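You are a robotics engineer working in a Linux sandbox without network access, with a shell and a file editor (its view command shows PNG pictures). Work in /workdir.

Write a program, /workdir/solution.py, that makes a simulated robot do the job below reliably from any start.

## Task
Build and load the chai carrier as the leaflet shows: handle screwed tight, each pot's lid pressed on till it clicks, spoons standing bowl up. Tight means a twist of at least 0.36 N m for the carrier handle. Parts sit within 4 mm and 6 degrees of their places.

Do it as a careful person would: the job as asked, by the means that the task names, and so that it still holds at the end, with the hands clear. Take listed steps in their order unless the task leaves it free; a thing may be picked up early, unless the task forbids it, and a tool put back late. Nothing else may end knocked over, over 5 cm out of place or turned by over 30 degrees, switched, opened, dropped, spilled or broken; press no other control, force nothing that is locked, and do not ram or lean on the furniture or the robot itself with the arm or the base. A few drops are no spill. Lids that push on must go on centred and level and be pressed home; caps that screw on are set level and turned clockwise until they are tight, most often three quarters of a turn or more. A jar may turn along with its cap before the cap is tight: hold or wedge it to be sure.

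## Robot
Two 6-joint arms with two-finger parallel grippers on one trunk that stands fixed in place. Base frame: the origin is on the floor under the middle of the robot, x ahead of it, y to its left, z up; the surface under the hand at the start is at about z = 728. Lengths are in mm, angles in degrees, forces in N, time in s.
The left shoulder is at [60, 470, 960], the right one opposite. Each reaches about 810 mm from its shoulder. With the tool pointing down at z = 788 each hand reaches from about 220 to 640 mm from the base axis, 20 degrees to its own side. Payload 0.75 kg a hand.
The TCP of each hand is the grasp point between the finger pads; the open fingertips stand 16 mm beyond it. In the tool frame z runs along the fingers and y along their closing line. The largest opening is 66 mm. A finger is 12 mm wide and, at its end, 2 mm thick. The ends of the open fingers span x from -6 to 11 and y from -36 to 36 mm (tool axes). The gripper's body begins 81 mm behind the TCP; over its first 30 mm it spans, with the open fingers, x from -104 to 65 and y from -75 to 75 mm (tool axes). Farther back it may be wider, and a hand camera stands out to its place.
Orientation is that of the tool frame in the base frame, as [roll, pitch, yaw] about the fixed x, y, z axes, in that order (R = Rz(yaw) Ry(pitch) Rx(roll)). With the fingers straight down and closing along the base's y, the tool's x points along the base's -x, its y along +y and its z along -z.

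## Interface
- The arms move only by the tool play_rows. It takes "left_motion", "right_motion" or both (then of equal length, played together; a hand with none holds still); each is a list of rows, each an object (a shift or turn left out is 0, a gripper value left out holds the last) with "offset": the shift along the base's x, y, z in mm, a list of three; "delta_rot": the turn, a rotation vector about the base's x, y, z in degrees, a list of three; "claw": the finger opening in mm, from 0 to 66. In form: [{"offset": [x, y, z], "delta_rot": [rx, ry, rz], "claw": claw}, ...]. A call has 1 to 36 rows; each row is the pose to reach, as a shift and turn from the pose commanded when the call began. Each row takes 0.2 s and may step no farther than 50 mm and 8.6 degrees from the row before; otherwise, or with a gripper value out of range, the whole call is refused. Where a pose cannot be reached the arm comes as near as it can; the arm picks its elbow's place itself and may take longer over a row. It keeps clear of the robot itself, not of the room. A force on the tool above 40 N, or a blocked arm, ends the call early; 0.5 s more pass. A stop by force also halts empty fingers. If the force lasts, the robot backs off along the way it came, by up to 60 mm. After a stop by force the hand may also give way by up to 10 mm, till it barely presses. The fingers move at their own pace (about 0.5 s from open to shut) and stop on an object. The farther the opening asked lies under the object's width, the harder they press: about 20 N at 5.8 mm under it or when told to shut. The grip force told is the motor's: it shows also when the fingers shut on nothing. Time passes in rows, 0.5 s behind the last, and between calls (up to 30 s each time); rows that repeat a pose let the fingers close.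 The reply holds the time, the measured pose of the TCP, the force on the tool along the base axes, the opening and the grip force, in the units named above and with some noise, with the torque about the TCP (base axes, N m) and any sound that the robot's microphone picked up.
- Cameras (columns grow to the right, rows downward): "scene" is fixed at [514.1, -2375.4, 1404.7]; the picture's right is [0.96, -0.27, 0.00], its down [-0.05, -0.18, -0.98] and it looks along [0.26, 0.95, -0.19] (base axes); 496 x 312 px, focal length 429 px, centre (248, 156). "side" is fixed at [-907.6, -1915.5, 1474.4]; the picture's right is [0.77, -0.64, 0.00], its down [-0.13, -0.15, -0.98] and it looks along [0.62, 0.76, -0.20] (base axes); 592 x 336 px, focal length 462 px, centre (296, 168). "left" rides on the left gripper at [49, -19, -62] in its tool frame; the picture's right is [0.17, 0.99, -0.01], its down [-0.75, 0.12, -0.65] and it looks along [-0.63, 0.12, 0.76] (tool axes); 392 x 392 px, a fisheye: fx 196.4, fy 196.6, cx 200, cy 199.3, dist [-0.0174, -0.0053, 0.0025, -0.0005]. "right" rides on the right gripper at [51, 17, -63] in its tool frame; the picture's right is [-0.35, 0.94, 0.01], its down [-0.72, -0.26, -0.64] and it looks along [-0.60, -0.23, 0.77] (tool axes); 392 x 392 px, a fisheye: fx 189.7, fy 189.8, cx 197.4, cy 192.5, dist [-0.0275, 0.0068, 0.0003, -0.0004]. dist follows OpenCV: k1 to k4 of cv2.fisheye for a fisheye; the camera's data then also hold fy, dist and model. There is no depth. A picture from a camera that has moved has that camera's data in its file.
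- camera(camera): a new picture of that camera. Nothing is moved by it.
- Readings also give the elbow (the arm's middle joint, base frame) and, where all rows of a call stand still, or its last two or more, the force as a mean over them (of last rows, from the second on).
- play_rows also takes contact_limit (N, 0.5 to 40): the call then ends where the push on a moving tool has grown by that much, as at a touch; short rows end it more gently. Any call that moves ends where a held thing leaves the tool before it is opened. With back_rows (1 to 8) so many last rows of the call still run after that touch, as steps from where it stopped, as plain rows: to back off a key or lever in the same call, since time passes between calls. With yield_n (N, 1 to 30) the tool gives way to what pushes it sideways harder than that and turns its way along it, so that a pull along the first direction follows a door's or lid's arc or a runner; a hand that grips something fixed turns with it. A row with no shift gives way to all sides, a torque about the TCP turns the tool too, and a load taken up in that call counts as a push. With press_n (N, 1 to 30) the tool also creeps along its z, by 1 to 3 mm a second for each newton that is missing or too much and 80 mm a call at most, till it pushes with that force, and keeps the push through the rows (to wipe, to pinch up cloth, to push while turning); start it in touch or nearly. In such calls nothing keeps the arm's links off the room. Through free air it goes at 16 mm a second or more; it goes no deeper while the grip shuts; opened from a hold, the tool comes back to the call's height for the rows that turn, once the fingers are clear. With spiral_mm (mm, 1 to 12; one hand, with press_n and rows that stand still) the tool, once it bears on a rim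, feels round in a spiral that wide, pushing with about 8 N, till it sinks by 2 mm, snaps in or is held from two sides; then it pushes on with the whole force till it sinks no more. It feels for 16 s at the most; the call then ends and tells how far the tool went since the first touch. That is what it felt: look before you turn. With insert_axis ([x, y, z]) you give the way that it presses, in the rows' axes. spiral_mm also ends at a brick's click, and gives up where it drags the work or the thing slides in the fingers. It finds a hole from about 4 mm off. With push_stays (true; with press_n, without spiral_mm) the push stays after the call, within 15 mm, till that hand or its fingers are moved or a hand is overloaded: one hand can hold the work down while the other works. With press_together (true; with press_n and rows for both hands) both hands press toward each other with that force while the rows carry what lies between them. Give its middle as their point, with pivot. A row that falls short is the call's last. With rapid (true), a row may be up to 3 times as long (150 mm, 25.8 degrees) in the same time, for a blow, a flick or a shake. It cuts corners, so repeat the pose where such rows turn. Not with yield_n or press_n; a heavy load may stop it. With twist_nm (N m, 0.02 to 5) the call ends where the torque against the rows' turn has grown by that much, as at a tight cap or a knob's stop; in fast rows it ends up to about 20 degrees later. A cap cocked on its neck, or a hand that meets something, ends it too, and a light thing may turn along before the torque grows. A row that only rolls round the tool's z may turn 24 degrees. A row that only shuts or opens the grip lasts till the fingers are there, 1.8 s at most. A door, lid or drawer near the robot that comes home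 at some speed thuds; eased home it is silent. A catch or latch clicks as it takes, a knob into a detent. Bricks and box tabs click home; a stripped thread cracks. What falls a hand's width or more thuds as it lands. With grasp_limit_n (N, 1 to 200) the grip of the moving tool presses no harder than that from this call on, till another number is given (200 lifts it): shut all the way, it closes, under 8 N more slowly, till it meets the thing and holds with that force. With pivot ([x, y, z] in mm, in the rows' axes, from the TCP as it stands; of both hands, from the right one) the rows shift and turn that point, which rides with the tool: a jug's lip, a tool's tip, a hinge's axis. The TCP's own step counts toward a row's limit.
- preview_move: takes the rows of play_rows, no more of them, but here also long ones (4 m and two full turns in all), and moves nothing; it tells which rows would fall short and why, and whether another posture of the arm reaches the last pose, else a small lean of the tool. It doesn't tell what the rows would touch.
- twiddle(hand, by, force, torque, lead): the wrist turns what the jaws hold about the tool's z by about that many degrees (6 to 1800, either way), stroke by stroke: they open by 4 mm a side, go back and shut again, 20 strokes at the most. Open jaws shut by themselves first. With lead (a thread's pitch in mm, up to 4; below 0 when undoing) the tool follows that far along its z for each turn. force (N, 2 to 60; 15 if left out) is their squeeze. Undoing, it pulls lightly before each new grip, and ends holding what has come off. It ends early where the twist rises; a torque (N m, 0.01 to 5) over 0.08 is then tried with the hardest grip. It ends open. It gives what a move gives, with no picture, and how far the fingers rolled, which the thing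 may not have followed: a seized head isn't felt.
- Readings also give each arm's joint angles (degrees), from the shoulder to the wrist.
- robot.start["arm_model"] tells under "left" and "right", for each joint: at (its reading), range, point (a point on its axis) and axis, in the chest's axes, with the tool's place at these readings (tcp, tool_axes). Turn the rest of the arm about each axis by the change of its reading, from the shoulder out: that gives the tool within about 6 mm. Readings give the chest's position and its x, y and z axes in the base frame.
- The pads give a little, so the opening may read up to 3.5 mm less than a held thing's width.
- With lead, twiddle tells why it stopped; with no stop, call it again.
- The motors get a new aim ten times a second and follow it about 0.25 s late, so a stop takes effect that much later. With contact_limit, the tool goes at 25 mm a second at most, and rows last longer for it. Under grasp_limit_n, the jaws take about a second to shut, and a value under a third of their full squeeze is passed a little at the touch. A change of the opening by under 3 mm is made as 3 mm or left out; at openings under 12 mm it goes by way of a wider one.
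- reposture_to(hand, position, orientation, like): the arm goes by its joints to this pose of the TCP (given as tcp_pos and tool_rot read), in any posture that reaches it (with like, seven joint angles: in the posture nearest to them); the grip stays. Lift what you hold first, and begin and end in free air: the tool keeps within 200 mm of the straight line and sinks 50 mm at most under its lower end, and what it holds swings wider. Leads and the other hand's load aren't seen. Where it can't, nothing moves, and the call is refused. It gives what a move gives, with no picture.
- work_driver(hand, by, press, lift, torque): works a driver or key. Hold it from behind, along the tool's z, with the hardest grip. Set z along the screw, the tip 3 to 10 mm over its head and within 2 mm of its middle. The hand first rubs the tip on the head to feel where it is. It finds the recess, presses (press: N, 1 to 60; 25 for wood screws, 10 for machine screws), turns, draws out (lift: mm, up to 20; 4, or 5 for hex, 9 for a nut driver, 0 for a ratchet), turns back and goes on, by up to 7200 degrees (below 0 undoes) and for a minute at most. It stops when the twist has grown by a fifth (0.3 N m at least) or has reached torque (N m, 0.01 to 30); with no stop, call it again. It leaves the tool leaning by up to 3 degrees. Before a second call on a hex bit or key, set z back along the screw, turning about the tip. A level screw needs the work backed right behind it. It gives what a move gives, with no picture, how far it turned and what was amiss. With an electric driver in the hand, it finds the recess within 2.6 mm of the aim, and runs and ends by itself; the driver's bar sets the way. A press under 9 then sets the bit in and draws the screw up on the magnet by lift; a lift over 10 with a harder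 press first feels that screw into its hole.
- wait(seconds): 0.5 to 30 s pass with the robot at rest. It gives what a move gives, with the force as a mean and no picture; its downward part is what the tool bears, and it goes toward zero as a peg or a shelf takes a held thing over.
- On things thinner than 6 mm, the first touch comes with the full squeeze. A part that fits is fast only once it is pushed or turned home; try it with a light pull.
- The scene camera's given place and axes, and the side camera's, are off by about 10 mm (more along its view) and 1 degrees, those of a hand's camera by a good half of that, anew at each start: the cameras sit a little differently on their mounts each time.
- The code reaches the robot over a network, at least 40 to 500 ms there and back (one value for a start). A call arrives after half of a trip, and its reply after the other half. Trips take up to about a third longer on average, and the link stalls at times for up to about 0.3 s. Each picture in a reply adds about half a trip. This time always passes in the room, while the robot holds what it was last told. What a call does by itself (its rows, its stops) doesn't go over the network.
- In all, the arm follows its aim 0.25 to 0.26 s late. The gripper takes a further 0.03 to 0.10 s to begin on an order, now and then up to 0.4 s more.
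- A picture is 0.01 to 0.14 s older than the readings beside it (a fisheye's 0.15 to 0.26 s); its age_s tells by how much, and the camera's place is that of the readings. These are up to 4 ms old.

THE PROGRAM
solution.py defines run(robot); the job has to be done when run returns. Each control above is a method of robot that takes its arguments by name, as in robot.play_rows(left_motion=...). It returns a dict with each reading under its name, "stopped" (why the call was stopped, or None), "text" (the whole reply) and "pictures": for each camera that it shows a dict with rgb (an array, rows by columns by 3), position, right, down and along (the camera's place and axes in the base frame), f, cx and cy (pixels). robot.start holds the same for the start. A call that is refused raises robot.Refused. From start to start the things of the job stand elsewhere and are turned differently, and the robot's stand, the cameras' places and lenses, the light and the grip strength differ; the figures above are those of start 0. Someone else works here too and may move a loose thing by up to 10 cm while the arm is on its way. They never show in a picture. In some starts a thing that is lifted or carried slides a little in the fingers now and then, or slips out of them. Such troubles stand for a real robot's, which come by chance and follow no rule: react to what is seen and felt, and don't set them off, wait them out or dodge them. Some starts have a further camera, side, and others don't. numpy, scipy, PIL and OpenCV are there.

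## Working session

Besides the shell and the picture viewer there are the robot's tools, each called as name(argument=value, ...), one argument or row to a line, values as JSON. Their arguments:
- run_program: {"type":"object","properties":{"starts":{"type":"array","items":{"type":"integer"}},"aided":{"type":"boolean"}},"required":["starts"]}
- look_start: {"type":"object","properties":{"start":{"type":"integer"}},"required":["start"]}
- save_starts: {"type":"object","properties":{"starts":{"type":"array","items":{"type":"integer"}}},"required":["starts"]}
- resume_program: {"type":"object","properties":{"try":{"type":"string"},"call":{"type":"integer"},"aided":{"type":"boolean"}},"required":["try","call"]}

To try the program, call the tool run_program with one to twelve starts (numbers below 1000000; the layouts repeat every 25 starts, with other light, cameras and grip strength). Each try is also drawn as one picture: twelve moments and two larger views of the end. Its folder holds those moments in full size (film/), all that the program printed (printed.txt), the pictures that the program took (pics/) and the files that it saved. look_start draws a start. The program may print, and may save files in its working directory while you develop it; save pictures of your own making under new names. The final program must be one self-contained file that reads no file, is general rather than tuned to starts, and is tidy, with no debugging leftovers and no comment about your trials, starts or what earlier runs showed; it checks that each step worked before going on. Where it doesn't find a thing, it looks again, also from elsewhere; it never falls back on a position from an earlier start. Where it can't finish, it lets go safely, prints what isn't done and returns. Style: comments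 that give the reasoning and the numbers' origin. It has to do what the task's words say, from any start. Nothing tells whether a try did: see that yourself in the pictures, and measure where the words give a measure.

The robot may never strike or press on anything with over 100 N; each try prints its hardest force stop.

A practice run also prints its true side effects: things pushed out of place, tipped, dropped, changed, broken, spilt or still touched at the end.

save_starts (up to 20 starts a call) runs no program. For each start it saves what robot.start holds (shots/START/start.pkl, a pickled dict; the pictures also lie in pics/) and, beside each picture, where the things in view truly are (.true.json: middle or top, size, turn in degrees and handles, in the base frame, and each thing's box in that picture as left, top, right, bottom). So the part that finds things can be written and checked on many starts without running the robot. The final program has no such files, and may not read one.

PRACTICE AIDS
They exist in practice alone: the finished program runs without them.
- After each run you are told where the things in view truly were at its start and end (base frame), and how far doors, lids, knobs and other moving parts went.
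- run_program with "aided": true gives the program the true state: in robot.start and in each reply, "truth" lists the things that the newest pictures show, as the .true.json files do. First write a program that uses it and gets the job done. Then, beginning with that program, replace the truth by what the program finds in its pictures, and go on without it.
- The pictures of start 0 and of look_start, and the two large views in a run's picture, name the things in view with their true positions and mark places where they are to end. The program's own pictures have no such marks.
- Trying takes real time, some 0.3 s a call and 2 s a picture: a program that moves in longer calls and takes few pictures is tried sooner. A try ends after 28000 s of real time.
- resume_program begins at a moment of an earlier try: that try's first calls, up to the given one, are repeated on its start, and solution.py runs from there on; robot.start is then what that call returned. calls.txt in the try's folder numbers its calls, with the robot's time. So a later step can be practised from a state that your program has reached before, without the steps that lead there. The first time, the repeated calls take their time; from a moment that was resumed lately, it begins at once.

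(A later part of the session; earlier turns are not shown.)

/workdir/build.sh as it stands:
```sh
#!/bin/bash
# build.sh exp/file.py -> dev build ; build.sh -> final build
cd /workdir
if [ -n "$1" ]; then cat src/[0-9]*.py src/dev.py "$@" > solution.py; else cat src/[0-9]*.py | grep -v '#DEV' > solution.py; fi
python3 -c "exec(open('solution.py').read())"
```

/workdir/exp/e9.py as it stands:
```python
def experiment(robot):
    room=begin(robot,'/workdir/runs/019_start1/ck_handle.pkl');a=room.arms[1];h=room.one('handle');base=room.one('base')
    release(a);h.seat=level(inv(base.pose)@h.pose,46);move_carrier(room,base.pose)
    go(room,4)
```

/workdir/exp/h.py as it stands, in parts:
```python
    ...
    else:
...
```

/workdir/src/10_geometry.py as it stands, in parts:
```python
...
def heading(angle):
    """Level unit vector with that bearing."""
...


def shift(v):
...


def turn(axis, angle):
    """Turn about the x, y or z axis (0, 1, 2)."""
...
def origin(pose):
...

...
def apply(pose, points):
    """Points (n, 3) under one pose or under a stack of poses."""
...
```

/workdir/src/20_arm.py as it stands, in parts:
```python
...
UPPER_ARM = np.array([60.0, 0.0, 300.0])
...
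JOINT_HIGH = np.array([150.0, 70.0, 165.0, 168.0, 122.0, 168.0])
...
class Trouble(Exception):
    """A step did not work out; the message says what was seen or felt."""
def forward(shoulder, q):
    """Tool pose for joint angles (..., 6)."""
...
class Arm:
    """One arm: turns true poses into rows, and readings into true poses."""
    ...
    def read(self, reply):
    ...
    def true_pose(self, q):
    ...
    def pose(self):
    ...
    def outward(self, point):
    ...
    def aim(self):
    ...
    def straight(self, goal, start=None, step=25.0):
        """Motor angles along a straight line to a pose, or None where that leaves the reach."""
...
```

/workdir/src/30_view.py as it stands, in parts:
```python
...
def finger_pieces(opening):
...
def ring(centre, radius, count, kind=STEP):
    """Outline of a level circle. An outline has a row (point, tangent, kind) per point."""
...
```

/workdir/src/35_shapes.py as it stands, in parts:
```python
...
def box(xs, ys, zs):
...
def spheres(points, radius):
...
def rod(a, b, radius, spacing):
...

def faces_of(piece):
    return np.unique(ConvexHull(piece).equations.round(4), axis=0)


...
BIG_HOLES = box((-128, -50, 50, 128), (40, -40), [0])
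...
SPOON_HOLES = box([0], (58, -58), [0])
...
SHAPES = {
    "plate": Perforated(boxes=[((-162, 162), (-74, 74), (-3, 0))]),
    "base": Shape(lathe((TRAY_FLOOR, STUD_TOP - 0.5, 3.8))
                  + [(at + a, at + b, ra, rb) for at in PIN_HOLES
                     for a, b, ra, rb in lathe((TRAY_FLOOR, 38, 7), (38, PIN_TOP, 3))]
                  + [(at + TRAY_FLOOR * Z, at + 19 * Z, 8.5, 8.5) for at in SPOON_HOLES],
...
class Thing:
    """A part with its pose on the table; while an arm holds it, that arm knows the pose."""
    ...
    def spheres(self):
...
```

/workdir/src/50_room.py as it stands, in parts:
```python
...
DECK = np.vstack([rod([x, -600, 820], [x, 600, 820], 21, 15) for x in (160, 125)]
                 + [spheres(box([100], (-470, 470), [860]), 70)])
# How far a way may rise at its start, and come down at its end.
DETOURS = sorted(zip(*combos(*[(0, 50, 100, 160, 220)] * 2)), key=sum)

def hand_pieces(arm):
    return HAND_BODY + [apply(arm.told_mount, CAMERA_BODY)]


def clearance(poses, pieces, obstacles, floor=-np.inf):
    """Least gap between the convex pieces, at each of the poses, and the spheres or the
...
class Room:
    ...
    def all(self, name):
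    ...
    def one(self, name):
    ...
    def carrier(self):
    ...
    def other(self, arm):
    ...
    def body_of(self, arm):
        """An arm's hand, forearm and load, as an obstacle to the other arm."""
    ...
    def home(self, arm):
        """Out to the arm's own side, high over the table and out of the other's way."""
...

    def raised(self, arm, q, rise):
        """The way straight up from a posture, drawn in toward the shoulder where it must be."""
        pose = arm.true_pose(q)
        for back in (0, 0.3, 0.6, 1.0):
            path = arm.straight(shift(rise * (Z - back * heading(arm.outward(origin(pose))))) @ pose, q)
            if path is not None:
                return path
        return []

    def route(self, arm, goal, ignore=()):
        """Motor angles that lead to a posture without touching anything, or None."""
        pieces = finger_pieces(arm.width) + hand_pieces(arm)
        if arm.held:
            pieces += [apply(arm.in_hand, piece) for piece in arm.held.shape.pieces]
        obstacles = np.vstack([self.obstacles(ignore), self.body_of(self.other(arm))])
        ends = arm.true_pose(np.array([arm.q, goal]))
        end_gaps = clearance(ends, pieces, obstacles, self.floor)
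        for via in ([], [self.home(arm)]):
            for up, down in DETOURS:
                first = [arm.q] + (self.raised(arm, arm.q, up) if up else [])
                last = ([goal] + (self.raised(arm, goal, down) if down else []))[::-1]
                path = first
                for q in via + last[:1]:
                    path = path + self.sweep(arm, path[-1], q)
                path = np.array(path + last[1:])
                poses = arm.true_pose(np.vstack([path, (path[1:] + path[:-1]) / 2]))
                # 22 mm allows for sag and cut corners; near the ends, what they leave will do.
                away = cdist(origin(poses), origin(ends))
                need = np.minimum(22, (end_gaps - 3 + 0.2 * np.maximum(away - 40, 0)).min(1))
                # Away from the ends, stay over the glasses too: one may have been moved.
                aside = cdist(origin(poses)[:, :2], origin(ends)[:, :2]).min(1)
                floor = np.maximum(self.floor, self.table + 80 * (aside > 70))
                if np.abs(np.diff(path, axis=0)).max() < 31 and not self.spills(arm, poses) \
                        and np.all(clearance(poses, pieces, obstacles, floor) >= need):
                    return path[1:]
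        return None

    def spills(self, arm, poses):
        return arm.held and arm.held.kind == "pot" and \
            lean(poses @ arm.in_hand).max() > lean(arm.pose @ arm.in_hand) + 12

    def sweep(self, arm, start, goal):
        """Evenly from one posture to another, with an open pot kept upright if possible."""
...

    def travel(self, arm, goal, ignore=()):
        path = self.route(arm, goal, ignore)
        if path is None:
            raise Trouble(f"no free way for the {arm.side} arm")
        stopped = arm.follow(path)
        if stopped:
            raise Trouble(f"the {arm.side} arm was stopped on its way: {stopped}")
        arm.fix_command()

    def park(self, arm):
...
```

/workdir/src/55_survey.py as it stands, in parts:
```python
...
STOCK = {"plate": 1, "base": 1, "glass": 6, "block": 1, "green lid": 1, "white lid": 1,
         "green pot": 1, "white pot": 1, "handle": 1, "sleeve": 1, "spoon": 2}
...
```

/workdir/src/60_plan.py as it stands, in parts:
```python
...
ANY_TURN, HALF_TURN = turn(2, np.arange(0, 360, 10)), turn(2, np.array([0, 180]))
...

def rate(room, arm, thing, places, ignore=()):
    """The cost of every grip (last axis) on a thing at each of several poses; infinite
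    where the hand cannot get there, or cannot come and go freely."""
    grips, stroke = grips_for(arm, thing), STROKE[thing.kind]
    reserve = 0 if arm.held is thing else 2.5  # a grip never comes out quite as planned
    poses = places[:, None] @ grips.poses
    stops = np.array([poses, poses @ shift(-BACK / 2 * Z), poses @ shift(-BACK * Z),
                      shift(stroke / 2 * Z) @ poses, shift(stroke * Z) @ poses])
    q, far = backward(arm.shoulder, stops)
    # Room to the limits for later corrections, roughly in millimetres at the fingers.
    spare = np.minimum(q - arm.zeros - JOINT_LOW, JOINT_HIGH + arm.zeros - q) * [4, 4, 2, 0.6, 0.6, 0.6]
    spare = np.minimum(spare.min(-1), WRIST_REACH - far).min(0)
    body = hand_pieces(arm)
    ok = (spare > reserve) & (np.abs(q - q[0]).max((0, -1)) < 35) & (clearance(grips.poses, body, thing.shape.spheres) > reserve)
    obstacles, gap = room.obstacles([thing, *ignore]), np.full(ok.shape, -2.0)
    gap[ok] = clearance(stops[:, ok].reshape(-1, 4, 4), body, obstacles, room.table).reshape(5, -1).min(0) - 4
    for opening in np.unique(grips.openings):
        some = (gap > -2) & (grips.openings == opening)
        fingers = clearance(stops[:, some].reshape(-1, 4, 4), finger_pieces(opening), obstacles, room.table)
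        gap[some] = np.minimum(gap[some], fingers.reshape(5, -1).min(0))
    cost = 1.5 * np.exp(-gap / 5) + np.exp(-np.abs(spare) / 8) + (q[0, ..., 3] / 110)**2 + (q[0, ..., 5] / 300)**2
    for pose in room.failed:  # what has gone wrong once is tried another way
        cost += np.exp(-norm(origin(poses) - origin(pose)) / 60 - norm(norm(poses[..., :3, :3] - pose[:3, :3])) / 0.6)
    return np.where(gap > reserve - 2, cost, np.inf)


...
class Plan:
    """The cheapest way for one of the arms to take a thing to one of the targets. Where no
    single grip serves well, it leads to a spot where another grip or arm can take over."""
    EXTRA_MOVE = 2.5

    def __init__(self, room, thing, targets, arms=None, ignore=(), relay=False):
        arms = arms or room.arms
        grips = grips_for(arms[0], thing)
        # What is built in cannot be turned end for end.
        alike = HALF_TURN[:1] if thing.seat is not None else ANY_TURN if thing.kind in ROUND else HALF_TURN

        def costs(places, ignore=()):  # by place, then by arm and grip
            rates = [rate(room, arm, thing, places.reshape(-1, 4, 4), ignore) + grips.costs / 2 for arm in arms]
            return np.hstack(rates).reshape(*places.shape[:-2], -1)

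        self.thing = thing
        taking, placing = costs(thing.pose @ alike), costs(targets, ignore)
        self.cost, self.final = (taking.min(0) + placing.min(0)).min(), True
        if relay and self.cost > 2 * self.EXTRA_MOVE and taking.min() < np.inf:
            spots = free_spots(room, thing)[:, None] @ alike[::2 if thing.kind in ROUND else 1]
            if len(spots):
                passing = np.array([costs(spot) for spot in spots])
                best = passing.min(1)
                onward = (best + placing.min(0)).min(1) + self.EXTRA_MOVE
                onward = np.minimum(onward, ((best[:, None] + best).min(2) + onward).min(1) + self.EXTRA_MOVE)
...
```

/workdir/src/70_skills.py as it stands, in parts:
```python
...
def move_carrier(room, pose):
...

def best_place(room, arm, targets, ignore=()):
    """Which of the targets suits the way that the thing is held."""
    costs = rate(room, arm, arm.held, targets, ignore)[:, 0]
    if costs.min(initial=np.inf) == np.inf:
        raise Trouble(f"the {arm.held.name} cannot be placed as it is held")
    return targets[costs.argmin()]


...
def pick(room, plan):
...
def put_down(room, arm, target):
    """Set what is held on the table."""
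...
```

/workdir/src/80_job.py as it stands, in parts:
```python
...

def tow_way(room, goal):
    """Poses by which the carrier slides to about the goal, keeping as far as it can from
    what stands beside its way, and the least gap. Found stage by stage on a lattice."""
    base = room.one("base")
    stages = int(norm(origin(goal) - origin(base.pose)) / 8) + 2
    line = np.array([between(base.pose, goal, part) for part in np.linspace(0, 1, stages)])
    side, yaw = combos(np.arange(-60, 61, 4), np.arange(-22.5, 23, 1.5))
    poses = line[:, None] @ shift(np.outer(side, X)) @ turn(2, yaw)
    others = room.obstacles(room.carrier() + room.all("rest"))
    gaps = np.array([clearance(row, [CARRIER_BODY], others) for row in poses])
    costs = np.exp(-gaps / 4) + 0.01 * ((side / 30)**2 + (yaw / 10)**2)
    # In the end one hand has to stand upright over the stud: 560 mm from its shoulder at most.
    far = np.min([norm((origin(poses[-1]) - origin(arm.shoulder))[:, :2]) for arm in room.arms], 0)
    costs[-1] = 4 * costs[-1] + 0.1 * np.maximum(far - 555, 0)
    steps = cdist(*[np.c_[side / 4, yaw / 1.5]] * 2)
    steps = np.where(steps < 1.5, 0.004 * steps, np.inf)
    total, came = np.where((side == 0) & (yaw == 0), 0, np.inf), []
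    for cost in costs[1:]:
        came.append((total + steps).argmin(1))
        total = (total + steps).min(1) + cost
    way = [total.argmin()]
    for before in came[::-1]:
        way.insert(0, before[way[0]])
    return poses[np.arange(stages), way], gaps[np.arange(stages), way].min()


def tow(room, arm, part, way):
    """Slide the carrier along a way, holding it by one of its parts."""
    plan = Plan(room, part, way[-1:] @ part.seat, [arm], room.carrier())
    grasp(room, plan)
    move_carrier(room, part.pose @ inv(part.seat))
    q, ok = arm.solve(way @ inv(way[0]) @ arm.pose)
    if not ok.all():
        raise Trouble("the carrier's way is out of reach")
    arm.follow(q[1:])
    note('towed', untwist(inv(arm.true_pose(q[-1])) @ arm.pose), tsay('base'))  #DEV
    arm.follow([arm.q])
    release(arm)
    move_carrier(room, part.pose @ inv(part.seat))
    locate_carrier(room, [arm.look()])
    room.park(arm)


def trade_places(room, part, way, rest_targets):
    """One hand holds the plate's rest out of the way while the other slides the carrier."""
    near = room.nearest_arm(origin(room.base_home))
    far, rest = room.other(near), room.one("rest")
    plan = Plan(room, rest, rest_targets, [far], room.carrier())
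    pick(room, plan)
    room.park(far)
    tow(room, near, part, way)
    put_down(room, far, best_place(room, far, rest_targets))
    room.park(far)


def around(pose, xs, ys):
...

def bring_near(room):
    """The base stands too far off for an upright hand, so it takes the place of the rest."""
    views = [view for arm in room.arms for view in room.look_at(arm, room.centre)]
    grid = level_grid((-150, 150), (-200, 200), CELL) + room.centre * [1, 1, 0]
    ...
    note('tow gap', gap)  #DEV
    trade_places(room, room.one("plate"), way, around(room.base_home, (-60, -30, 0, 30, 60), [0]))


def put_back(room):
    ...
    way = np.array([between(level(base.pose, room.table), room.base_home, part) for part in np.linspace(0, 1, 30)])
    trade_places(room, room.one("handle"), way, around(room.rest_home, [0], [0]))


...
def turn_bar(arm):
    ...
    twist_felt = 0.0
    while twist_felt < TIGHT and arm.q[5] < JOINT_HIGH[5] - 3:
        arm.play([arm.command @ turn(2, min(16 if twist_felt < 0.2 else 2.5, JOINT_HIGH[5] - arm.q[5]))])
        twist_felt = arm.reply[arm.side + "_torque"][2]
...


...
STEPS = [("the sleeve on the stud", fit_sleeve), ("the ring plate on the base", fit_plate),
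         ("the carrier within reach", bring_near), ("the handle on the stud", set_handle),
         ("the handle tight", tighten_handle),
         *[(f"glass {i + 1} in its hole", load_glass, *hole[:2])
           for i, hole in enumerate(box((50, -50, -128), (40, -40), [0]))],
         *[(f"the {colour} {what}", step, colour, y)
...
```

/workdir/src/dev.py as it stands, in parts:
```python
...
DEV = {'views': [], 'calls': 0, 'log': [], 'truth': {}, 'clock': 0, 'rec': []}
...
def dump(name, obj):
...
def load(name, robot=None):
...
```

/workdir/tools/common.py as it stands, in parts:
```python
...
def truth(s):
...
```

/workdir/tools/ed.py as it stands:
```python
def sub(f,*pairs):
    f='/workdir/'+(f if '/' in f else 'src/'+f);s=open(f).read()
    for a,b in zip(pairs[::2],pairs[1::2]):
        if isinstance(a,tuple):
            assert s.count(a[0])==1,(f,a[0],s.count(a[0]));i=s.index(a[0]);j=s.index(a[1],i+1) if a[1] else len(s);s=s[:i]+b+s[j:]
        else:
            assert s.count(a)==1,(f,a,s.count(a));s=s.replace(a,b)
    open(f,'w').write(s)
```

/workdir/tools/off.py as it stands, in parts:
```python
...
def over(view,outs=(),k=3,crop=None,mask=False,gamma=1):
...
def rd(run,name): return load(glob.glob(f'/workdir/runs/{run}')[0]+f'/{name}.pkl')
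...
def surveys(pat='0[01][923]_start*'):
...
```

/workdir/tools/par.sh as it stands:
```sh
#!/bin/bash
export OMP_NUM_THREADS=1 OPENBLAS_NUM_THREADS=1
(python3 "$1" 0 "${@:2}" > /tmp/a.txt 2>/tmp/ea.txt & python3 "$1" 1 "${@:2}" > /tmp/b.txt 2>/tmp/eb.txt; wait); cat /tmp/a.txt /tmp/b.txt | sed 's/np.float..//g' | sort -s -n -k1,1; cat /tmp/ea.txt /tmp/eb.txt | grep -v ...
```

```bash
cd /workdir/tools && cat > e.py <<'E'
from ed import sub
sub('80_job.py','arm.q[5] < JOINT_HIGH[5] - 3','arm.q[5] < 156','min(16 if twist_felt < 0.2 else 2.5, JOINT_HIGH[5] - arm.q[5])','min(16 if twist_felt < 0.2 else 2.5, 160 - arm.q[5])')
E
python3 e.py; cat > mock.py <<'E'
from off import *
exec(open('/workdir/exp/h.py').read())
LOG=[];W={'w':0,'turn':0}
def note(*a): LOG.append(a)
def play(self,commands,claw=None,**o):
    self.command=commands[-1];q=self.aim()
    if len(commands)==1: W['turn']+=q[5]-self.q[5];self.q=self.q.copy();self.q[5]=q[5]
    if claw is not None: self.width=W['w'] if claw==0 else min(claw,66)
    self.reply=dict(self.reply);self.reply[self.side+'_torque']=[0,0,.7*(W['turn']>1480)];W['rows']+=len(commands);W['calls']+=1
def follow(self,path,effort=0.,**o):
    self.q=np.array(path[-1]);self.command=forward(self.nominal,self.q);self.heard+='click';W['rows']+=len(path)+1;W['calls']+=1
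    self.reply=dict(self.reply);self.reply[self.side+'_elbow']=origin(self.shoulder@turn(2,self.q[0])@turn(1,self.q[1])@shift(UPPER_ARM))
class V0: index=0
Arm.play=play;Arm.follow=follow;Arm.look=lambda s:V0();Arm.fix_command=lambda s:None
def refit(t,*a,**k): t=copy.copy(t);t.merit=2;t.in_view=1;return t
def check_hold(room,arm): arm.held.pose=arm.pose@arm.in_hand;return V0()
def locate_carrier(*a): return True
def inspect(room,t,v): t.pose=room.one('base').pose@t.seat;W['w']=17
def search(name,*a,**k): return [Thing('rest',W['rest'])]
def check_around(*a): pass
_grasp=grasp
def grasp(room,plan): W['w']=plan.width;_grasp(room,plan);W['w']=17
def load_room(d):
    room=rd(d,'room');room.failed=[];room.floor=room.table;room.fixtures.append(DECK)
    for t in room.things: t.shape=SHAPES[t.kind];t.seat=None
    for a in room.arms: a.heard='';a.extra_trail=np.zeros((2,6));a.effort=0
    if not room.all('sleeve'): room.things.append(Thing('sleeve',shift([*[t for t in truth(20) if 'sleeve' in t['name']][0]['centre'][:2],room.table])))
    room.ground=ConvexHull(np.vstack([apply(t.pose,t.shape.corners)[:,:2] for t in room.things if t.name in STOCK])).equations
    W.update(rest=shift(-19*Z)@room.one('plate').pose,turn=0,rows=0,calls=0)
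    if d.endswith('t21'): W['rest']=W['rest']@turn(2,18)
    return room
if __name__=='__main__':
  sel=eval(sys.argv[2]) if len(sys.argv)>2 else range(25)
  for d in [surveys()[i] for i in sel][int(sys.argv[1])::2]:
    room=load_room(d);t0=time.time();LOG.clear();out=''
    for what,step,*args in STEPS:
        try: step(room,*args)
        except Trouble as e:
            out=f'FAIL {what}: {e} @'+'>'.join(f.name for f in traceback.extract_tb(e.__traceback__)[2:]);dump(f'/tmp/fail{d.split("start")[1]}.pkl',room);break
    P=[l for l in LOG if l[0]=='PLAN']
    print(d.split('start')[1],f"cpu{time.time()-t0:.0f} sim{W['rows']*.2+W['calls']*.8:.0f}",*[f"{l[1].split()[-1][:2]}{l[2][0]}{l[5]:.0f}/{l[6]:.0f}{'' if l[3] else '>'}:{l[4]:.1f}" for l in P if not l[3] or l[4]>4],*[f'gap{l[1]:.0f}' for l in LOG if l[0]=='tow gap'],out,flush=True)
E
time ./par.sh mock.py
```

```text
[0/0] PLAN sleeve right True 2.02 34.99 34.91 [ 1.29  3.54 27.02] [551.93  23.64 729.16]
[0/0] PLAN sleeve right True 1.41 28.0 27.83 [-0.27  0.75 29.82] [563.01 -44.75 731.59]
  File "/workdir/src/70_skills.py", line 60, in grasp
    found = refit(thing, [view], room.resting())
  File "/workdir/src/45_find.py", line 104, in refit
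    views = best_views(thing, views)
  File "/workdir/src/45_find.py", line 79, in best_views
    worth = [view.sees(points).mean()**2 / norm(view.eye - thing.middle) for view in views]
AttributeError: 'V0' object has no attribute 'sees'
real	0m0.874s
user	0m1.299s
sys	0m0.343s
```

```bash
cd /workdir/tools && sed -i "1s/.*/exec(open('\/workdir\/tools\/off.py').read())/" mock.py && time ./par.sh mock.py
```

```text
0 cpu8 sim416 gap26 FAIL glass 2 in its hole: no free way for the left arm @insert>hover>travel
1 cpu9 sim426 gap18 FAIL glass 2 in its hole: no free way for the right arm @insert>hover>travel
2 cpu8 sim411 slr28/28>:4.5 har23/70:4.3 gap20 FAIL glass 1 in its hole: no free way for the right arm @insert>hover>travel
3 cpu12 sim432 slr14/14>:4.3 gap27 FAIL glass 2 in its hole: no free way for the left arm @insert>hover>travel
4 cpu5 sim394 gap19 FAIL glass 1 in its hole: no free way for the right arm @insert>hover>travel
5 cpu4 sim133 slr14/14>:4.7 rer42/42:4.7 gap20 FAIL the carrier within reach: the rest cannot be placed as it is held @trade_places>best_place
6 cpu8 sim428 gap19 FAIL glass 2 in its hole: no free way for the right arm @insert>hover>travel
7 cpu2 sim131 hal129/35:inf gap14 FAIL the handle on the stud: no hand can get at the handle @insert>fetch>pick>grasp>grasp
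8 cpu9 sim439 har27/63:4.4 gap30 FAIL glass 2 in its hole: no free way for the right arm @insert>hover>travel
9 cpu19 sim481 har1/91:7.0 gap20 FAIL glass 4 in its hole: no free way for the left arm @insert>hover>travel
10 cpu12 sim446 slr14/14>:4.3 gap19 FAIL glass 2 in its hole: no free way for the left arm @insert>hover>travel
11 cpu2 sim150 gap29 FAIL the handle tight: no free way for the right arm @grasp>grasp>travel
12 cpu12 sim451 slr0/0>:4.4 har15/77:4.0 gap26 FAIL glass 2 in its hole: no free way for the left arm @insert>hover>travel
13 cpu11 sim443 slr0/0>:4.5 har33/70:4.6 gap27 FAIL glass 2 in its hole: no free way for the left arm @insert>hover>travel
14 cpu12 sim477 har37/56:5.0 gap28 FAIL glass 4 in its hole: no free way for the left arm @insert>hover>travel
15 cpu22 sim749 pol21/21>:4.9 rer0/0:inf gap20 FAIL the plate's rest back in its place: no hand can get at the rest @trade_places>pick>grasp>grasp
16 cpu20 sim508 slr0/0>:3.6 rer35/35:4.0 har14/76:5.4 gap20 FAIL glass 5 in its hole: no free way for the left arm @insert>fetch>pick>grasp>grasp>travel
17 cpu0 sim1 FAIL the sleeve on the stud: no free way for the right arm @insert>fetch>pick>grasp>grasp>travel
18 cpu18 sim725 pol0/0>:3.9 gap6 FAIL the far spoon in its hole: no free way for the right arm @insert>hover>travel
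19 cpu6 sim176 slr7/7>:3.8 gap21 FAIL the handle tight: no free way for the right arm @grasp>grasp>travel
20 cpu18 sim760 pol28/28>:4.1 rel0/0:inf gap22 FAIL the plate's rest back in its place: no hand can get at the rest @trade_places>pick>grasp>grasp
21 cpu9 sim393 har5/90:6.5 gll0/0:inf gap18 FAIL glass 1 in its hole: no hand can get at the glass @insert>fetch>pick>grasp>grasp
22 cpu2 sim159 gap30 FAIL the handle tight: no free way for the right arm @grasp>grasp>park>travel
23 cpu1 sim119 rel35/35:4.4 gap13 FAIL the carrier within reach: the rest cannot be placed as it is held @trade_places>best_place
24 cpu8 sim445 gap24 FAIL glass 2 in its hole: no free way for the left arm @insert>hover>travel
real	2m21.517s
user	3m36.715s
sys	0m18.860s
```

```bash
cd /workdir/tools && cat > e.py <<'E'
from ed import sub
sub('50_room.py',('# How far a way may rise','\n\ndef hand_pieces'),'''# A way leaves each of its ends by one of these steps aside, and then by one of the rises.
SIDESTEPS = [0 * Z, *[far * heading(angle) + 15 * Z for far in (35, 75) for angle in range(0, 360, 45)]]
RISES = (0, 50, 100, 160, 220)
''',('    def raised(','    def spills('),'''    def raised(self, arm, q, rise):
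        """The way straight up from a posture, drawn in toward the shoulder where it must be."""
        pose = arm.true_pose(q)
        for back in (0, 0.3, 0.6, 1.0) if rise else ():
            path = arm.straight(shift(rise * (Z - back * heading(arm.outward(origin(pose))))) @ pose, q, 20)
            if path is not None:
                return path
        return []

    def route(self, arm, goal):
        """Motor angles that lead to a posture without touching anything, or None."""
        pieces = finger_pieces(arm.width) + hand_pieces(arm)
        if arm.held:
            pieces += [apply(arm.in_hand, piece) for piece in arm.held.shape.pieces]
        obstacles = np.vstack([self.obstacles(), self.body_of(self.other(arm))])
        ends = arm.true_pose(np.array([arm.q, goal]))
        end_gaps = clearance(ends, pieces, obstacles, self.floor)

        def lack(path):
            """How much of its safe distance a path lacks at the worst; 1 is a touch."""
            path = np.array(path)
            poses = arm.true_pose(np.vstack([path, (path[1:] + path[:-1]) / 2]))
            if np.abs(np.diff(path, axis=0)).max(initial=0) > 31 or self.spills(arm, poses):
                return np.inf
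            # 22 mm allows for sag and cut corners; near the ends, what they leave will do.
            away = cdist(origin(poses), origin(ends))
            need = np.minimum(22, (np.minimum(end_gaps - 2, 10) + 0.12 * np.maximum(away - 40, 0)).min(1))
            # Away from the ends, stay over the glasses too: one may have been moved.
            aside = cdist(origin(poses)[:, :2], origin(ends)[:, :2]).min(1)
            floor = np.maximum(self.floor, self.table + 80 * (aside > 80))
            return max(0, ((need - clearance(poses, pieces, obstacles, floor)) / np.maximum(need, 5)).max())

        def exits(q, steps):
            """The best way out to each height."""
            legs = [[q] + leg for step in steps
                    for leg in [arm.straight(shift(step) @ arm.true_pose(q), q, 12)] if leg]
            legs = [leg for leg in legs if lack(leg) < 0.6] or [[q]]
            return [min((leg + self.raised(arm, leg[-1], rise) for leg in legs), key=lack) for rise in RISES]

        best = (0.6, None)
        for steps, via in ((SIDESTEPS[:1], []), (SIDESTEPS, []), (SIDESTEPS, [self.home(arm)])):
            if not via:
                lasts = exits(goal, steps)
                pairs = [(first, last[::-1]) for first in exits(arm.q, steps) for last in lasts]
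            for path, last in sorted(pairs, key=lambda pair: len(pair[0] + pair[1])):
                for q in via + last[:1]:
                    path = path + self.sweep(arm, path[-1], q)
                path = path + last[1:]
                best = min(best, (lack(path), path[1:]), key=lambda pair: pair[0])
                if best[0] < 0.1:
                    return best[1]
        note('tight route', best[0])  #DEV
        return best[1]

''','''    def travel(self, arm, goal, ignore=()):
        path = self.route(arm, goal, ignore)''','''    def travel(self, arm, goal):
        path = self.route(arm, goal)''')
sub('35_shapes.py','''def faces_of(piece):
    return np.unique(ConvexHull(piece).equations.round(4), axis=0)
''','''@functools.lru_cache(maxsize=200)
def hull_faces(corners):
    return np.unique(ConvexHull(np.reshape(corners, (-1, 3))).equations.round(4), axis=0)


def faces_of(piece):
    return hull_faces(tuple(piece.ravel().tolist()))
''')
sub('80_job.py',('def tow(room','    move_carrier(room, part.pose'),'''def tow(room, plan, way):
    """Slide the carrier along a way, holding it by one of its parts."""
    arm, part = plan.arm, plan.thing
    grasp(room, plan)
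''',('def trade_places','def bring_near'),'''def trade_places(room, part, way, spots):
    """One hand holds the plate's rest out of the way while the other slides the carrier;
    then the rest goes on one of the spots."""
    rest = room.one("rest")
    # It has to be taken up again from there past the loaded carrier.
    room.fixtures.append(spheres(apply(way[-1], LOADED_CARRIER[:, :3]), LOADED_CARRIER[:, 3]))
    gaps = clearance(spots, rest.shape.pieces, room.obstacles(room.carrier() + [rest]))
    targets = (spots[gaps >= min(6, gaps.max()), None] @ HALF_TURN).reshape(-1, 4, 4)
    liftings = [Plan(room, rest, targets, [arm], room.carrier()) for arm in room.arms]
    room.fixtures.pop()
    towings = [Plan(room, part, way[-1:] @ part.seat, [arm], room.carrier() + [rest]) for arm in room.arms[::-1]]
    lifting, towing = min(zip(liftings, towings), key=lambda plans: plans[0].cost + plans[1].cost)
    if towing.cost == np.inf:
        raise Trouble("no hand can slide the carrier")
    pick(room, lifting)
    room.park(lifting.arm)
    tow(room, towing, way)
    put_down(room, lifting.arm, lifting.target)
    room.park(lifting.arm)


''','around(room.base_home, (-60, -30, 0, 30, 60), [0])','way[-1] @ shift(box(range(-120, 121, 30), (156, 170, 190), [0]))',
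'around(room.rest_home, [0], [0])','room.rest_home @ shift(box((0, -15, 15), (0, -15, 15), [0]))',
'''

def tow_way''','''LOADED_CARRIER = np.vstack([SHAPES["base"].spheres, rod(40 * Z, 150 * Z, 6, 10), spheres(ring(174 * Z, 32, 16)[:, :3], 9)]
                           + [rod(hole + 30 * Z, hole + 75 * Z, 29, 15) for hole in BIG_HOLES]
                           + [rod(hole + 40 * Z, hole + 115 * Z, 12, 10) for hole in SPOON_HOLES])


def tow_way''')
E
python3 e.py; time ./par.sh mock.py
```

```text
0 cpu1 sim71 rel0/0:inf gap26 FAIL the carrier within reach: no hand can get at the rest @trade_places>pick>grasp>grasp
1 cpu1 sim72 rel0/0:inf gap18 FAIL the carrier within reach: no hand can get at the rest @trade_places>pick>grasp>grasp
2 cpu4 sim96 slr28/28>:4.5 gap20 FAIL the carrier within reach: no hand can slide the carrier @trade_places
3 cpu4 sim93 slr14/14>:4.3 rel0/0:inf gap27 FAIL the carrier within reach: no hand can get at the rest @trade_places>pick>grasp>grasp
4 cpu1 sim72 rel0/0:inf gap19 FAIL the carrier within reach: no hand can get at the rest @trade_places>pick>grasp>grasp
5 cpu4 sim96 slr14/14>:4.7 gap20 FAIL the carrier within reach: no hand can slide the carrier @trade_places
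6 cpu1 sim70 rel0/0:inf gap19 FAIL the carrier within reach: no hand can get at the rest @trade_places>pick>grasp>grasp
7 cpu2 sim71 rel0/0:inf gap14 FAIL the carrier within reach: no hand can get at the rest @trade_places>pick>grasp>grasp
8 cpu1 sim74 rel0/0:inf gap30 FAIL the carrier within reach: no hand can get at the rest @trade_places>pick>grasp>grasp
9 cpu1 sim71 rel0/0:inf gap20 FAIL the carrier within reach: no hand can get at the rest @trade_places>pick>grasp>grasp
10 cpu4 sim96 slr14/14>:4.3 gap19 FAIL the carrier within reach: no hand can slide the carrier @trade_places
11 cpu1 sim69 rel0/0:inf gap29 FAIL the carrier within reach: no hand can get at the rest @trade_places>pick>grasp>grasp
12 cpu4 sim94 slr0/0>:4.4 rel0/0:inf gap26 FAIL the carrier within reach: no hand can get at the rest @trade_places>pick>grasp>grasp
13 cpu4 sim94 slr0/0>:4.5 gap27 FAIL the carrier within reach: no hand can slide the carrier @trade_places
14 cpu1 sim69 rel0/0:inf gap28 FAIL the carrier within reach: no hand can get at the rest @trade_places>pick>grasp>grasp
15 cpu1 sim71 rel0/0:inf gap20 FAIL the carrier within reach: no hand can get at the rest @trade_places>pick>grasp>grasp
16 cpu4 sim95 slr0/0>:3.6 gap20 FAIL the carrier within reach: no hand can slide the carrier @trade_places
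17 cpu2 sim71 rel0/0:inf gap12 FAIL the carrier within reach: no hand can get at the rest @trade_places>pick>grasp>grasp
18 cpu1 sim73 rel0/0:inf gap6 FAIL the carrier within reach: no hand can get at the rest @trade_places>pick>grasp>grasp
19 cpu4 sim92 slr7/7>:3.8 rel0/0:inf gap21 FAIL the carrier within reach: no hand can get at the rest @trade_places>pick>grasp>grasp
20 cpu1 sim83 rel0/0:inf gap22 FAIL the carrier within reach: no hand can get at the rest @trade_places>pick>grasp>grasp
21 cpu1 sim72 rel0/0:inf gap18 FAIL the carrier within reach: no hand can get at the rest @trade_places>pick>grasp>grasp
22 cpu1 sim72 rel0/0:inf gap30 FAIL the carrier within reach: no hand can get at the rest @trade_places>pick>grasp>grasp
23 cpu1 sim76 rel0/0:inf gap13 FAIL the carrier within reach: no hand can get at the rest @trade_places>pick>grasp>grasp
24 cpu1 sim73 rel0/0:inf gap24 FAIL the carrier within reach: no hand can get at the rest @trade_places>pick>grasp>grasp
real	0m28.217s
user	0m51.634s
sys	0m3.138s
```

```bash
cd /workdir/tools && cat > e.py <<'E'
from ed import sub
sub('60_plan.py','def rate(room, arm, thing, places, ignore=()):','def rate(room, arm, thing, places, obstacles):',
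'obstacles, gap = room.obstacles([thing, *ignore]), np.full(ok.shape, -2.0)','gap = np.full(ok.shape, -2.0)',
'ignore=(), relay=False','later=None, relay=False','''arm can take over."""''','''arm can take over.
    `later` are the obstacles at the time of placing, if they differ from those now."""''',
'def costs(places, ignore=()):','def costs(places, obstacles=room.obstacles([thing])):','4, 4), ignore) + grips','4, 4), obstacles) + grips',
'costs(targets, ignore)','costs(targets) if later is None else costs(targets, later)')
sub('70_skills.py','def best_place(room, arm, targets, ignore=()):','def best_place(room, arm, targets):','arm.held, targets, ignore)','arm.held, targets, room.obstacles())')
sub('80_job.py',('    room.fixtures.append(spheres(apply(way','    lifting, towing ='),'''    others = room.obstacles(room.carrier() + [rest])
    later = np.vstack([others, spheres(apply(way[-1], LOADED_CARRIER[:, :3]), LOADED_CARRIER[:, 3])])
    gaps = clearance(spots, rest.shape.pieces, later)
    targets = (spots[gaps >= min(6, gaps.max()), None] @ HALF_TURN).reshape(-1, 4, 4)
    liftings = [Plan(room, rest, targets, [arm], later) for arm in room.arms]
    towings = [Plan(room, part, way[-1:] @ part.seat, [arm], others) for arm in room.arms[::-1]]
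''',('    if towing.cost ==','    pick('),'''    if lifting.cost + towing.cost == np.inf:
        raise Trouble("the hands cannot reach both the carrier and the plate's rest")
''')
E
python3 e.py; time ./par.sh mock.py
```

```text
0 cpu24 sim801 glr56/56>:6.0 pol42/42>:4.7 gap26 FAIL the plate's rest back in its place: the hands cannot reach both the carrier and the plate's rest @trade_places
1 cpu21 sim779 pol14/14>:5.1 gap18 FAIL the plate's rest back in its place: the hands cannot reach both the carrier and the plate's rest @trade_places
2 cpu19 sim744 slr28/28>:4.5 har23/70:4.3 gap20 FAIL the plate's rest back in its place: the hands cannot reach both the carrier and the plate's rest @trade_places
3 cpu23 sim758 slr14/14>:4.3 pol35/35>:5.1 gap27 FAIL the plate's rest back in its place: the hands cannot reach both the carrier and the plate's rest @trade_places
4 cpu21 sim774 pol42/42>:6.3 gap19 FAIL the plate's rest back in its place: the hands cannot reach both the carrier and the plate's rest @trade_places
5 cpu4 sim96 slr14/14>:4.7 gap20 FAIL the carrier within reach: the hands cannot reach both the carrier and the plate's rest @trade_places
6 cpu20 sim787 pol14/14>:5.2 gap19 FAIL the plate's rest back in its place: the hands cannot reach both the carrier and the plate's rest @trade_places
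7 cpu3 sim136 hal129/35:inf gap14 FAIL the handle on the stud: no hand can get at the handle @insert>fetch>pick>grasp>grasp
8 cpu19 sim756 har27/63:4.4 gap30 FAIL the plate's rest back in its place: the hands cannot reach both the carrier and the plate's rest @trade_places
9 cpu25 sim752 har1/91:7.0 pol42/42>:5.4 gap20 FAIL the plate's rest back in its place: the hands cannot reach both the carrier and the plate's rest @trade_places
10 cpu20 sim755 slr14/14>:4.3 gap19 FAIL the plate's rest back in its place: the hands cannot reach both the carrier and the plate's rest @trade_places
11 cpu19 sim721 gap29 FAIL the plate's rest back in its place: the hands cannot reach both the carrier and the plate's rest @trade_places
12 cpu21 sim747 slr0/0>:4.4 har15/77:4.0 gap26 FAIL the plate's rest back in its place: the hands cannot reach both the carrier and the plate's rest @trade_places
13 cpu20 sim763 slr0/0>:4.5 har33/70:4.6 spr56/56:5.6 gap27 FAIL the plate's rest back in its place: the hands cannot reach both the carrier and the plate's rest @trade_places
14 cpu23 sim781 har37/56:5.0 pol7/7>:4.3 pol7/7>:4.4 gap28 FAIL the plate's rest back in its place: the hands cannot reach both the carrier and the plate's rest @trade_places
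15 cpu21 sim758 pol35/35>:4.7 gap20 FAIL the plate's rest back in its place: the hands cannot reach both the carrier and the plate's rest @trade_places
16 cpu23 sim741 slr0/0>:3.6 har14/76:5.4 gap20 FAIL the plate's rest back in its place: the hands cannot reach both the carrier and the plate's rest @trade_places
17 cpu21 sim742 har14/77:4.5 pol42/42>:5.8 gap12 FAIL the plate's rest back in its place: the hands cannot reach both the carrier and the plate's rest @trade_places
18 cpu19 sim788 pol0/0>:3.9 gap6 FAIL the plate's rest back in its place: the hands cannot reach both the carrier and the plate's rest @trade_places
19 cpu20 sim749 slr7/7>:3.8 gap21 FAIL the plate's rest back in its place: the hands cannot reach both the carrier and the plate's rest @trade_places
20 cpu18 sim778 pol28/28>:4.1 gap22 FAIL the plate's rest back in its place: the hands cannot reach both the carrier and the plate's rest @trade_places
21 cpu1 sim72 gap18 FAIL the carrier within reach: the hands cannot reach both the carrier and the plate's rest @trade_places
22 cpu19 sim774 pol7/7>:3.7 gap30 FAIL the plate's rest back in its place: the hands cannot reach both the carrier and the plate's rest @trade_places
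23 cpu1 sim76 gap13 FAIL the carrier within reach: the hands cannot reach both the carrier and the plate's rest @trade_places
24 cpu18 sim750 gap24 FAIL the plate's rest back in its place: the hands cannot reach both the carrier and the plate's rest @trade_places
real	4m24.798s
user	6m46.945s
sys	0m31.620s
```

```bash
cd /workdir/tools && cat > t21.py <<'E'
exec(open('/workdir/tools/mock.py').read().split("if __name__")[0])
_P=Plan.__init__
def P(s,room,thing,targets,arms=None,later=None,relay=False):
    _P(s,room,thing,targets,arms,later,relay);a=arms[0]
    print('  ',thing.name,a.side,s.cost,len(targets),rate(room,a,thing,thing.pose@HALF_TURN,room.obstacles([thing])).min(),rate(room,a,thing,targets,later).min(),origin(thing.pose),origin(targets[0]))
Plan.__init__=P
for i,st in((1,put_back),(11,put_back),(5,bring_near),(21,bring_near),(23,bring_near)):
    room=load(f'/tmp/fail{i}.pkl');W.update(rows=0,calls=0);print(i)
    if st==bring_near: W['rest']=room.one('rest').pose;room.things.remove(room.one('rest'))
    try: st(room)
    except Trouble: pass
E
python3 t21.py; cd ..; ./build.sh exp/h.py exp/e9.py
```

```text
1
   rest left inf 18 inf 0.8785562308156823 [546.08  21.   723.9 ] [375.87 -45.93 727.9 ]
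   rest right inf 18 inf 0.8861934740263372 [546.08  21.   723.9 ] [375.87 -45.93 727.9 ]
   handle right 1.126417643799028 1 0.06831623988504401 0.10112678418413897 [375.71 -37.94 768.9 ] [563.   -44.75 768.9 ]
   handle left 1.8467691408914022 1 0.06042437861893149 0.3493404997802632 [375.71 -37.94 768.9 ] [563.   -44.75 768.9 ]
11
   rest left inf 18 inf 0.8835496656235626 [541.63 -67.39 720.77] [380.42  37.55 724.77]
   rest right inf 18 inf 0.8872032598240968 [541.63 -67.39 720.77] [380.42  37.55 724.77]
   handle right 1.3790571719647975 1 0.04304483151808518 0.21577158319743447 [380.42  37.55 765.77] [558.    21.77 765.77]
   handle left 1.2642944976022141 1 0.10576851745082709 0.14671108851825687 [380.42  37.55 765.77] [558.    21.77 765.77]
5
   rest left 2.278441569973299 42 0.8661036257863828 0.9744546145732164 [449.03 144.21 729.39] [610.83 204.8  729.39]
   rest right inf 42 1.5539841534731151 inf [449.03 144.21 729.39] [610.83 204.8  729.39]
   plate right inf 1 inf 0.0831877235357284 [622.92 113.   770.28] [449.75 160.2  770.39]
   plate left 0.7100225032111123 1 0.15296553485894923 0.0388398286150812 [622.92 113.   770.28] [449.75 160.2  770.39]
21
   rest left inf 42 0.8635940515753523 inf [399.25 -22.47 714.7 ] [567.77  24.66 714.7 ]
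   rest right 1.9880415841200272 42 0.8828142458448499 0.857273655268269 [399.25 -22.47 714.7 ] [567.77  24.66 714.7 ]
   plate right 0.32548889565608186 1 0.12091981553814202 0.043487389741823125 [593.59 -49.74 756.11] [397.61 -34.35 755.7 ]
   plate left inf 1 inf 0.05861170580443267 [593.59 -49.74 756.11] [397.61 -34.35 755.7 ]
23
   rest left inf 34 0.8854678267119207 inf [ 379.71 -108.36  719.05] [562.06 -42.77 719.05]
   rest right 2.0168445854654133 34 0.8820826379714642 0.852767874394718 [ 379.71 -108.36  719.05] [562.06 -42.77 719.05]
   plate right 0.2400626590930495 1 0.08428976677629282 0.03795545786290812 [ 561.34 -112.78  760.59] [ 379.83 -104.36  760.05]
   plate left inf 1 inf 0.1132018514389813 [ 561.34 -112.78  760.59] [ 379.83 -104.36  760.05]
```

resume_program(
  try="019_start1",
  call=187,
  aided=true,
)

```text
start 1: the program ran to its end; ended at 769 s after 319 calls; force stops 0; side effects: chai cup5 is still touched; picture: runs/025_start1/film.png
truly, at the start (base frame, mm): carrier base middle [566.0, -40.0, 757.0], turned -84.0 degrees; spacer sleeve middle [516.0, -291.0, 746.0], turned -34.0 degrees; ring plate middle [379.0, -43.0, 746.0], turned 92.0 degrees; cutting glass middle [344.0, 206.0, 771.0], turned -131.0 degrees; cutting glass middle [715.0, -369.0, 771.0], turned -26.0 degrees; cutting glass middle [532.0, 194.0, 771.0], turned 2.0 degrees; cutting glass middle [480.0, 296.0, 771.0], turned -136.0 degrees; cutting glass middle [419.0, -254.0, 771.0], turned -137.0 degrees; cutting glass middle [610.0, 317.0, 771.0], turned 9.0 degrees; white sugar pot middle [645.0, 257.0, 764.0], turned -180.0 degrees; green fennel pot middle [300.0, 313.0, 764.0], turned -36.0 degrees; stirring spoon middle [345.0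, -321.0, 795.0], turned -37.0 degrees; stirring spoon middle [352.0, -362.0, 795.0], turned -47.0 degrees; carrier handle middle [347.0, -403.0, 740.0], turned 73.0 degrees; white pot lid middle [477.0, -378.0, 742.0], turned -88.0 degrees; green pot lid middle [654.0, -319.0, 742.0], turned 172.0 degrees
truly, at the end (base frame, mm): carrier base middle [379.0, -29.0, 757.0], turned -89.0 degrees; ring plate middle [380.0, -29.0, 769.0], turned 91.0 degrees; cutting glass middle [339.0, 21.0, 776.0], turned 60.0 degrees; cutting glass middle [422.0, -77.0, 776.0], turned 84.0 degrees; cutting glass middle [419.0, 21.0, 776.0], turned -137.0 degrees; cutting glass middle [417.0, 99.0, 776.0], turned -165.0 degrees; cutting glass middle [340.0, -78.0, 776.0], turned 64.0 degrees; cutting glass middle [611.0, 316.0, 771.0], turned 9.0 degrees; white sugar pot middle [645.0, 257.0, 764.0], turned -180.0 degrees; green fennel pot middle [300.0, 313.0, 764.0], turned -36.0 degrees; stirring spoon middle [345.0, -319.0, 795.0], turned -37.0 degrees; stirring spoon middle [352.0, -361.0, 795.0], turned -47.0 degrees; carrier handle middle [379.0, -29.0, 841.0], turned -168.0 degrees; white pot lid middle [477.0, -378.0, 742.0], turned -88.0 degrees; green pot lid middle [654.0, -319.0, 742.0], turned 172.0 degrees; spoon block middle [343.0, -312.0, 747.0], turned -81.0 degrees
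```

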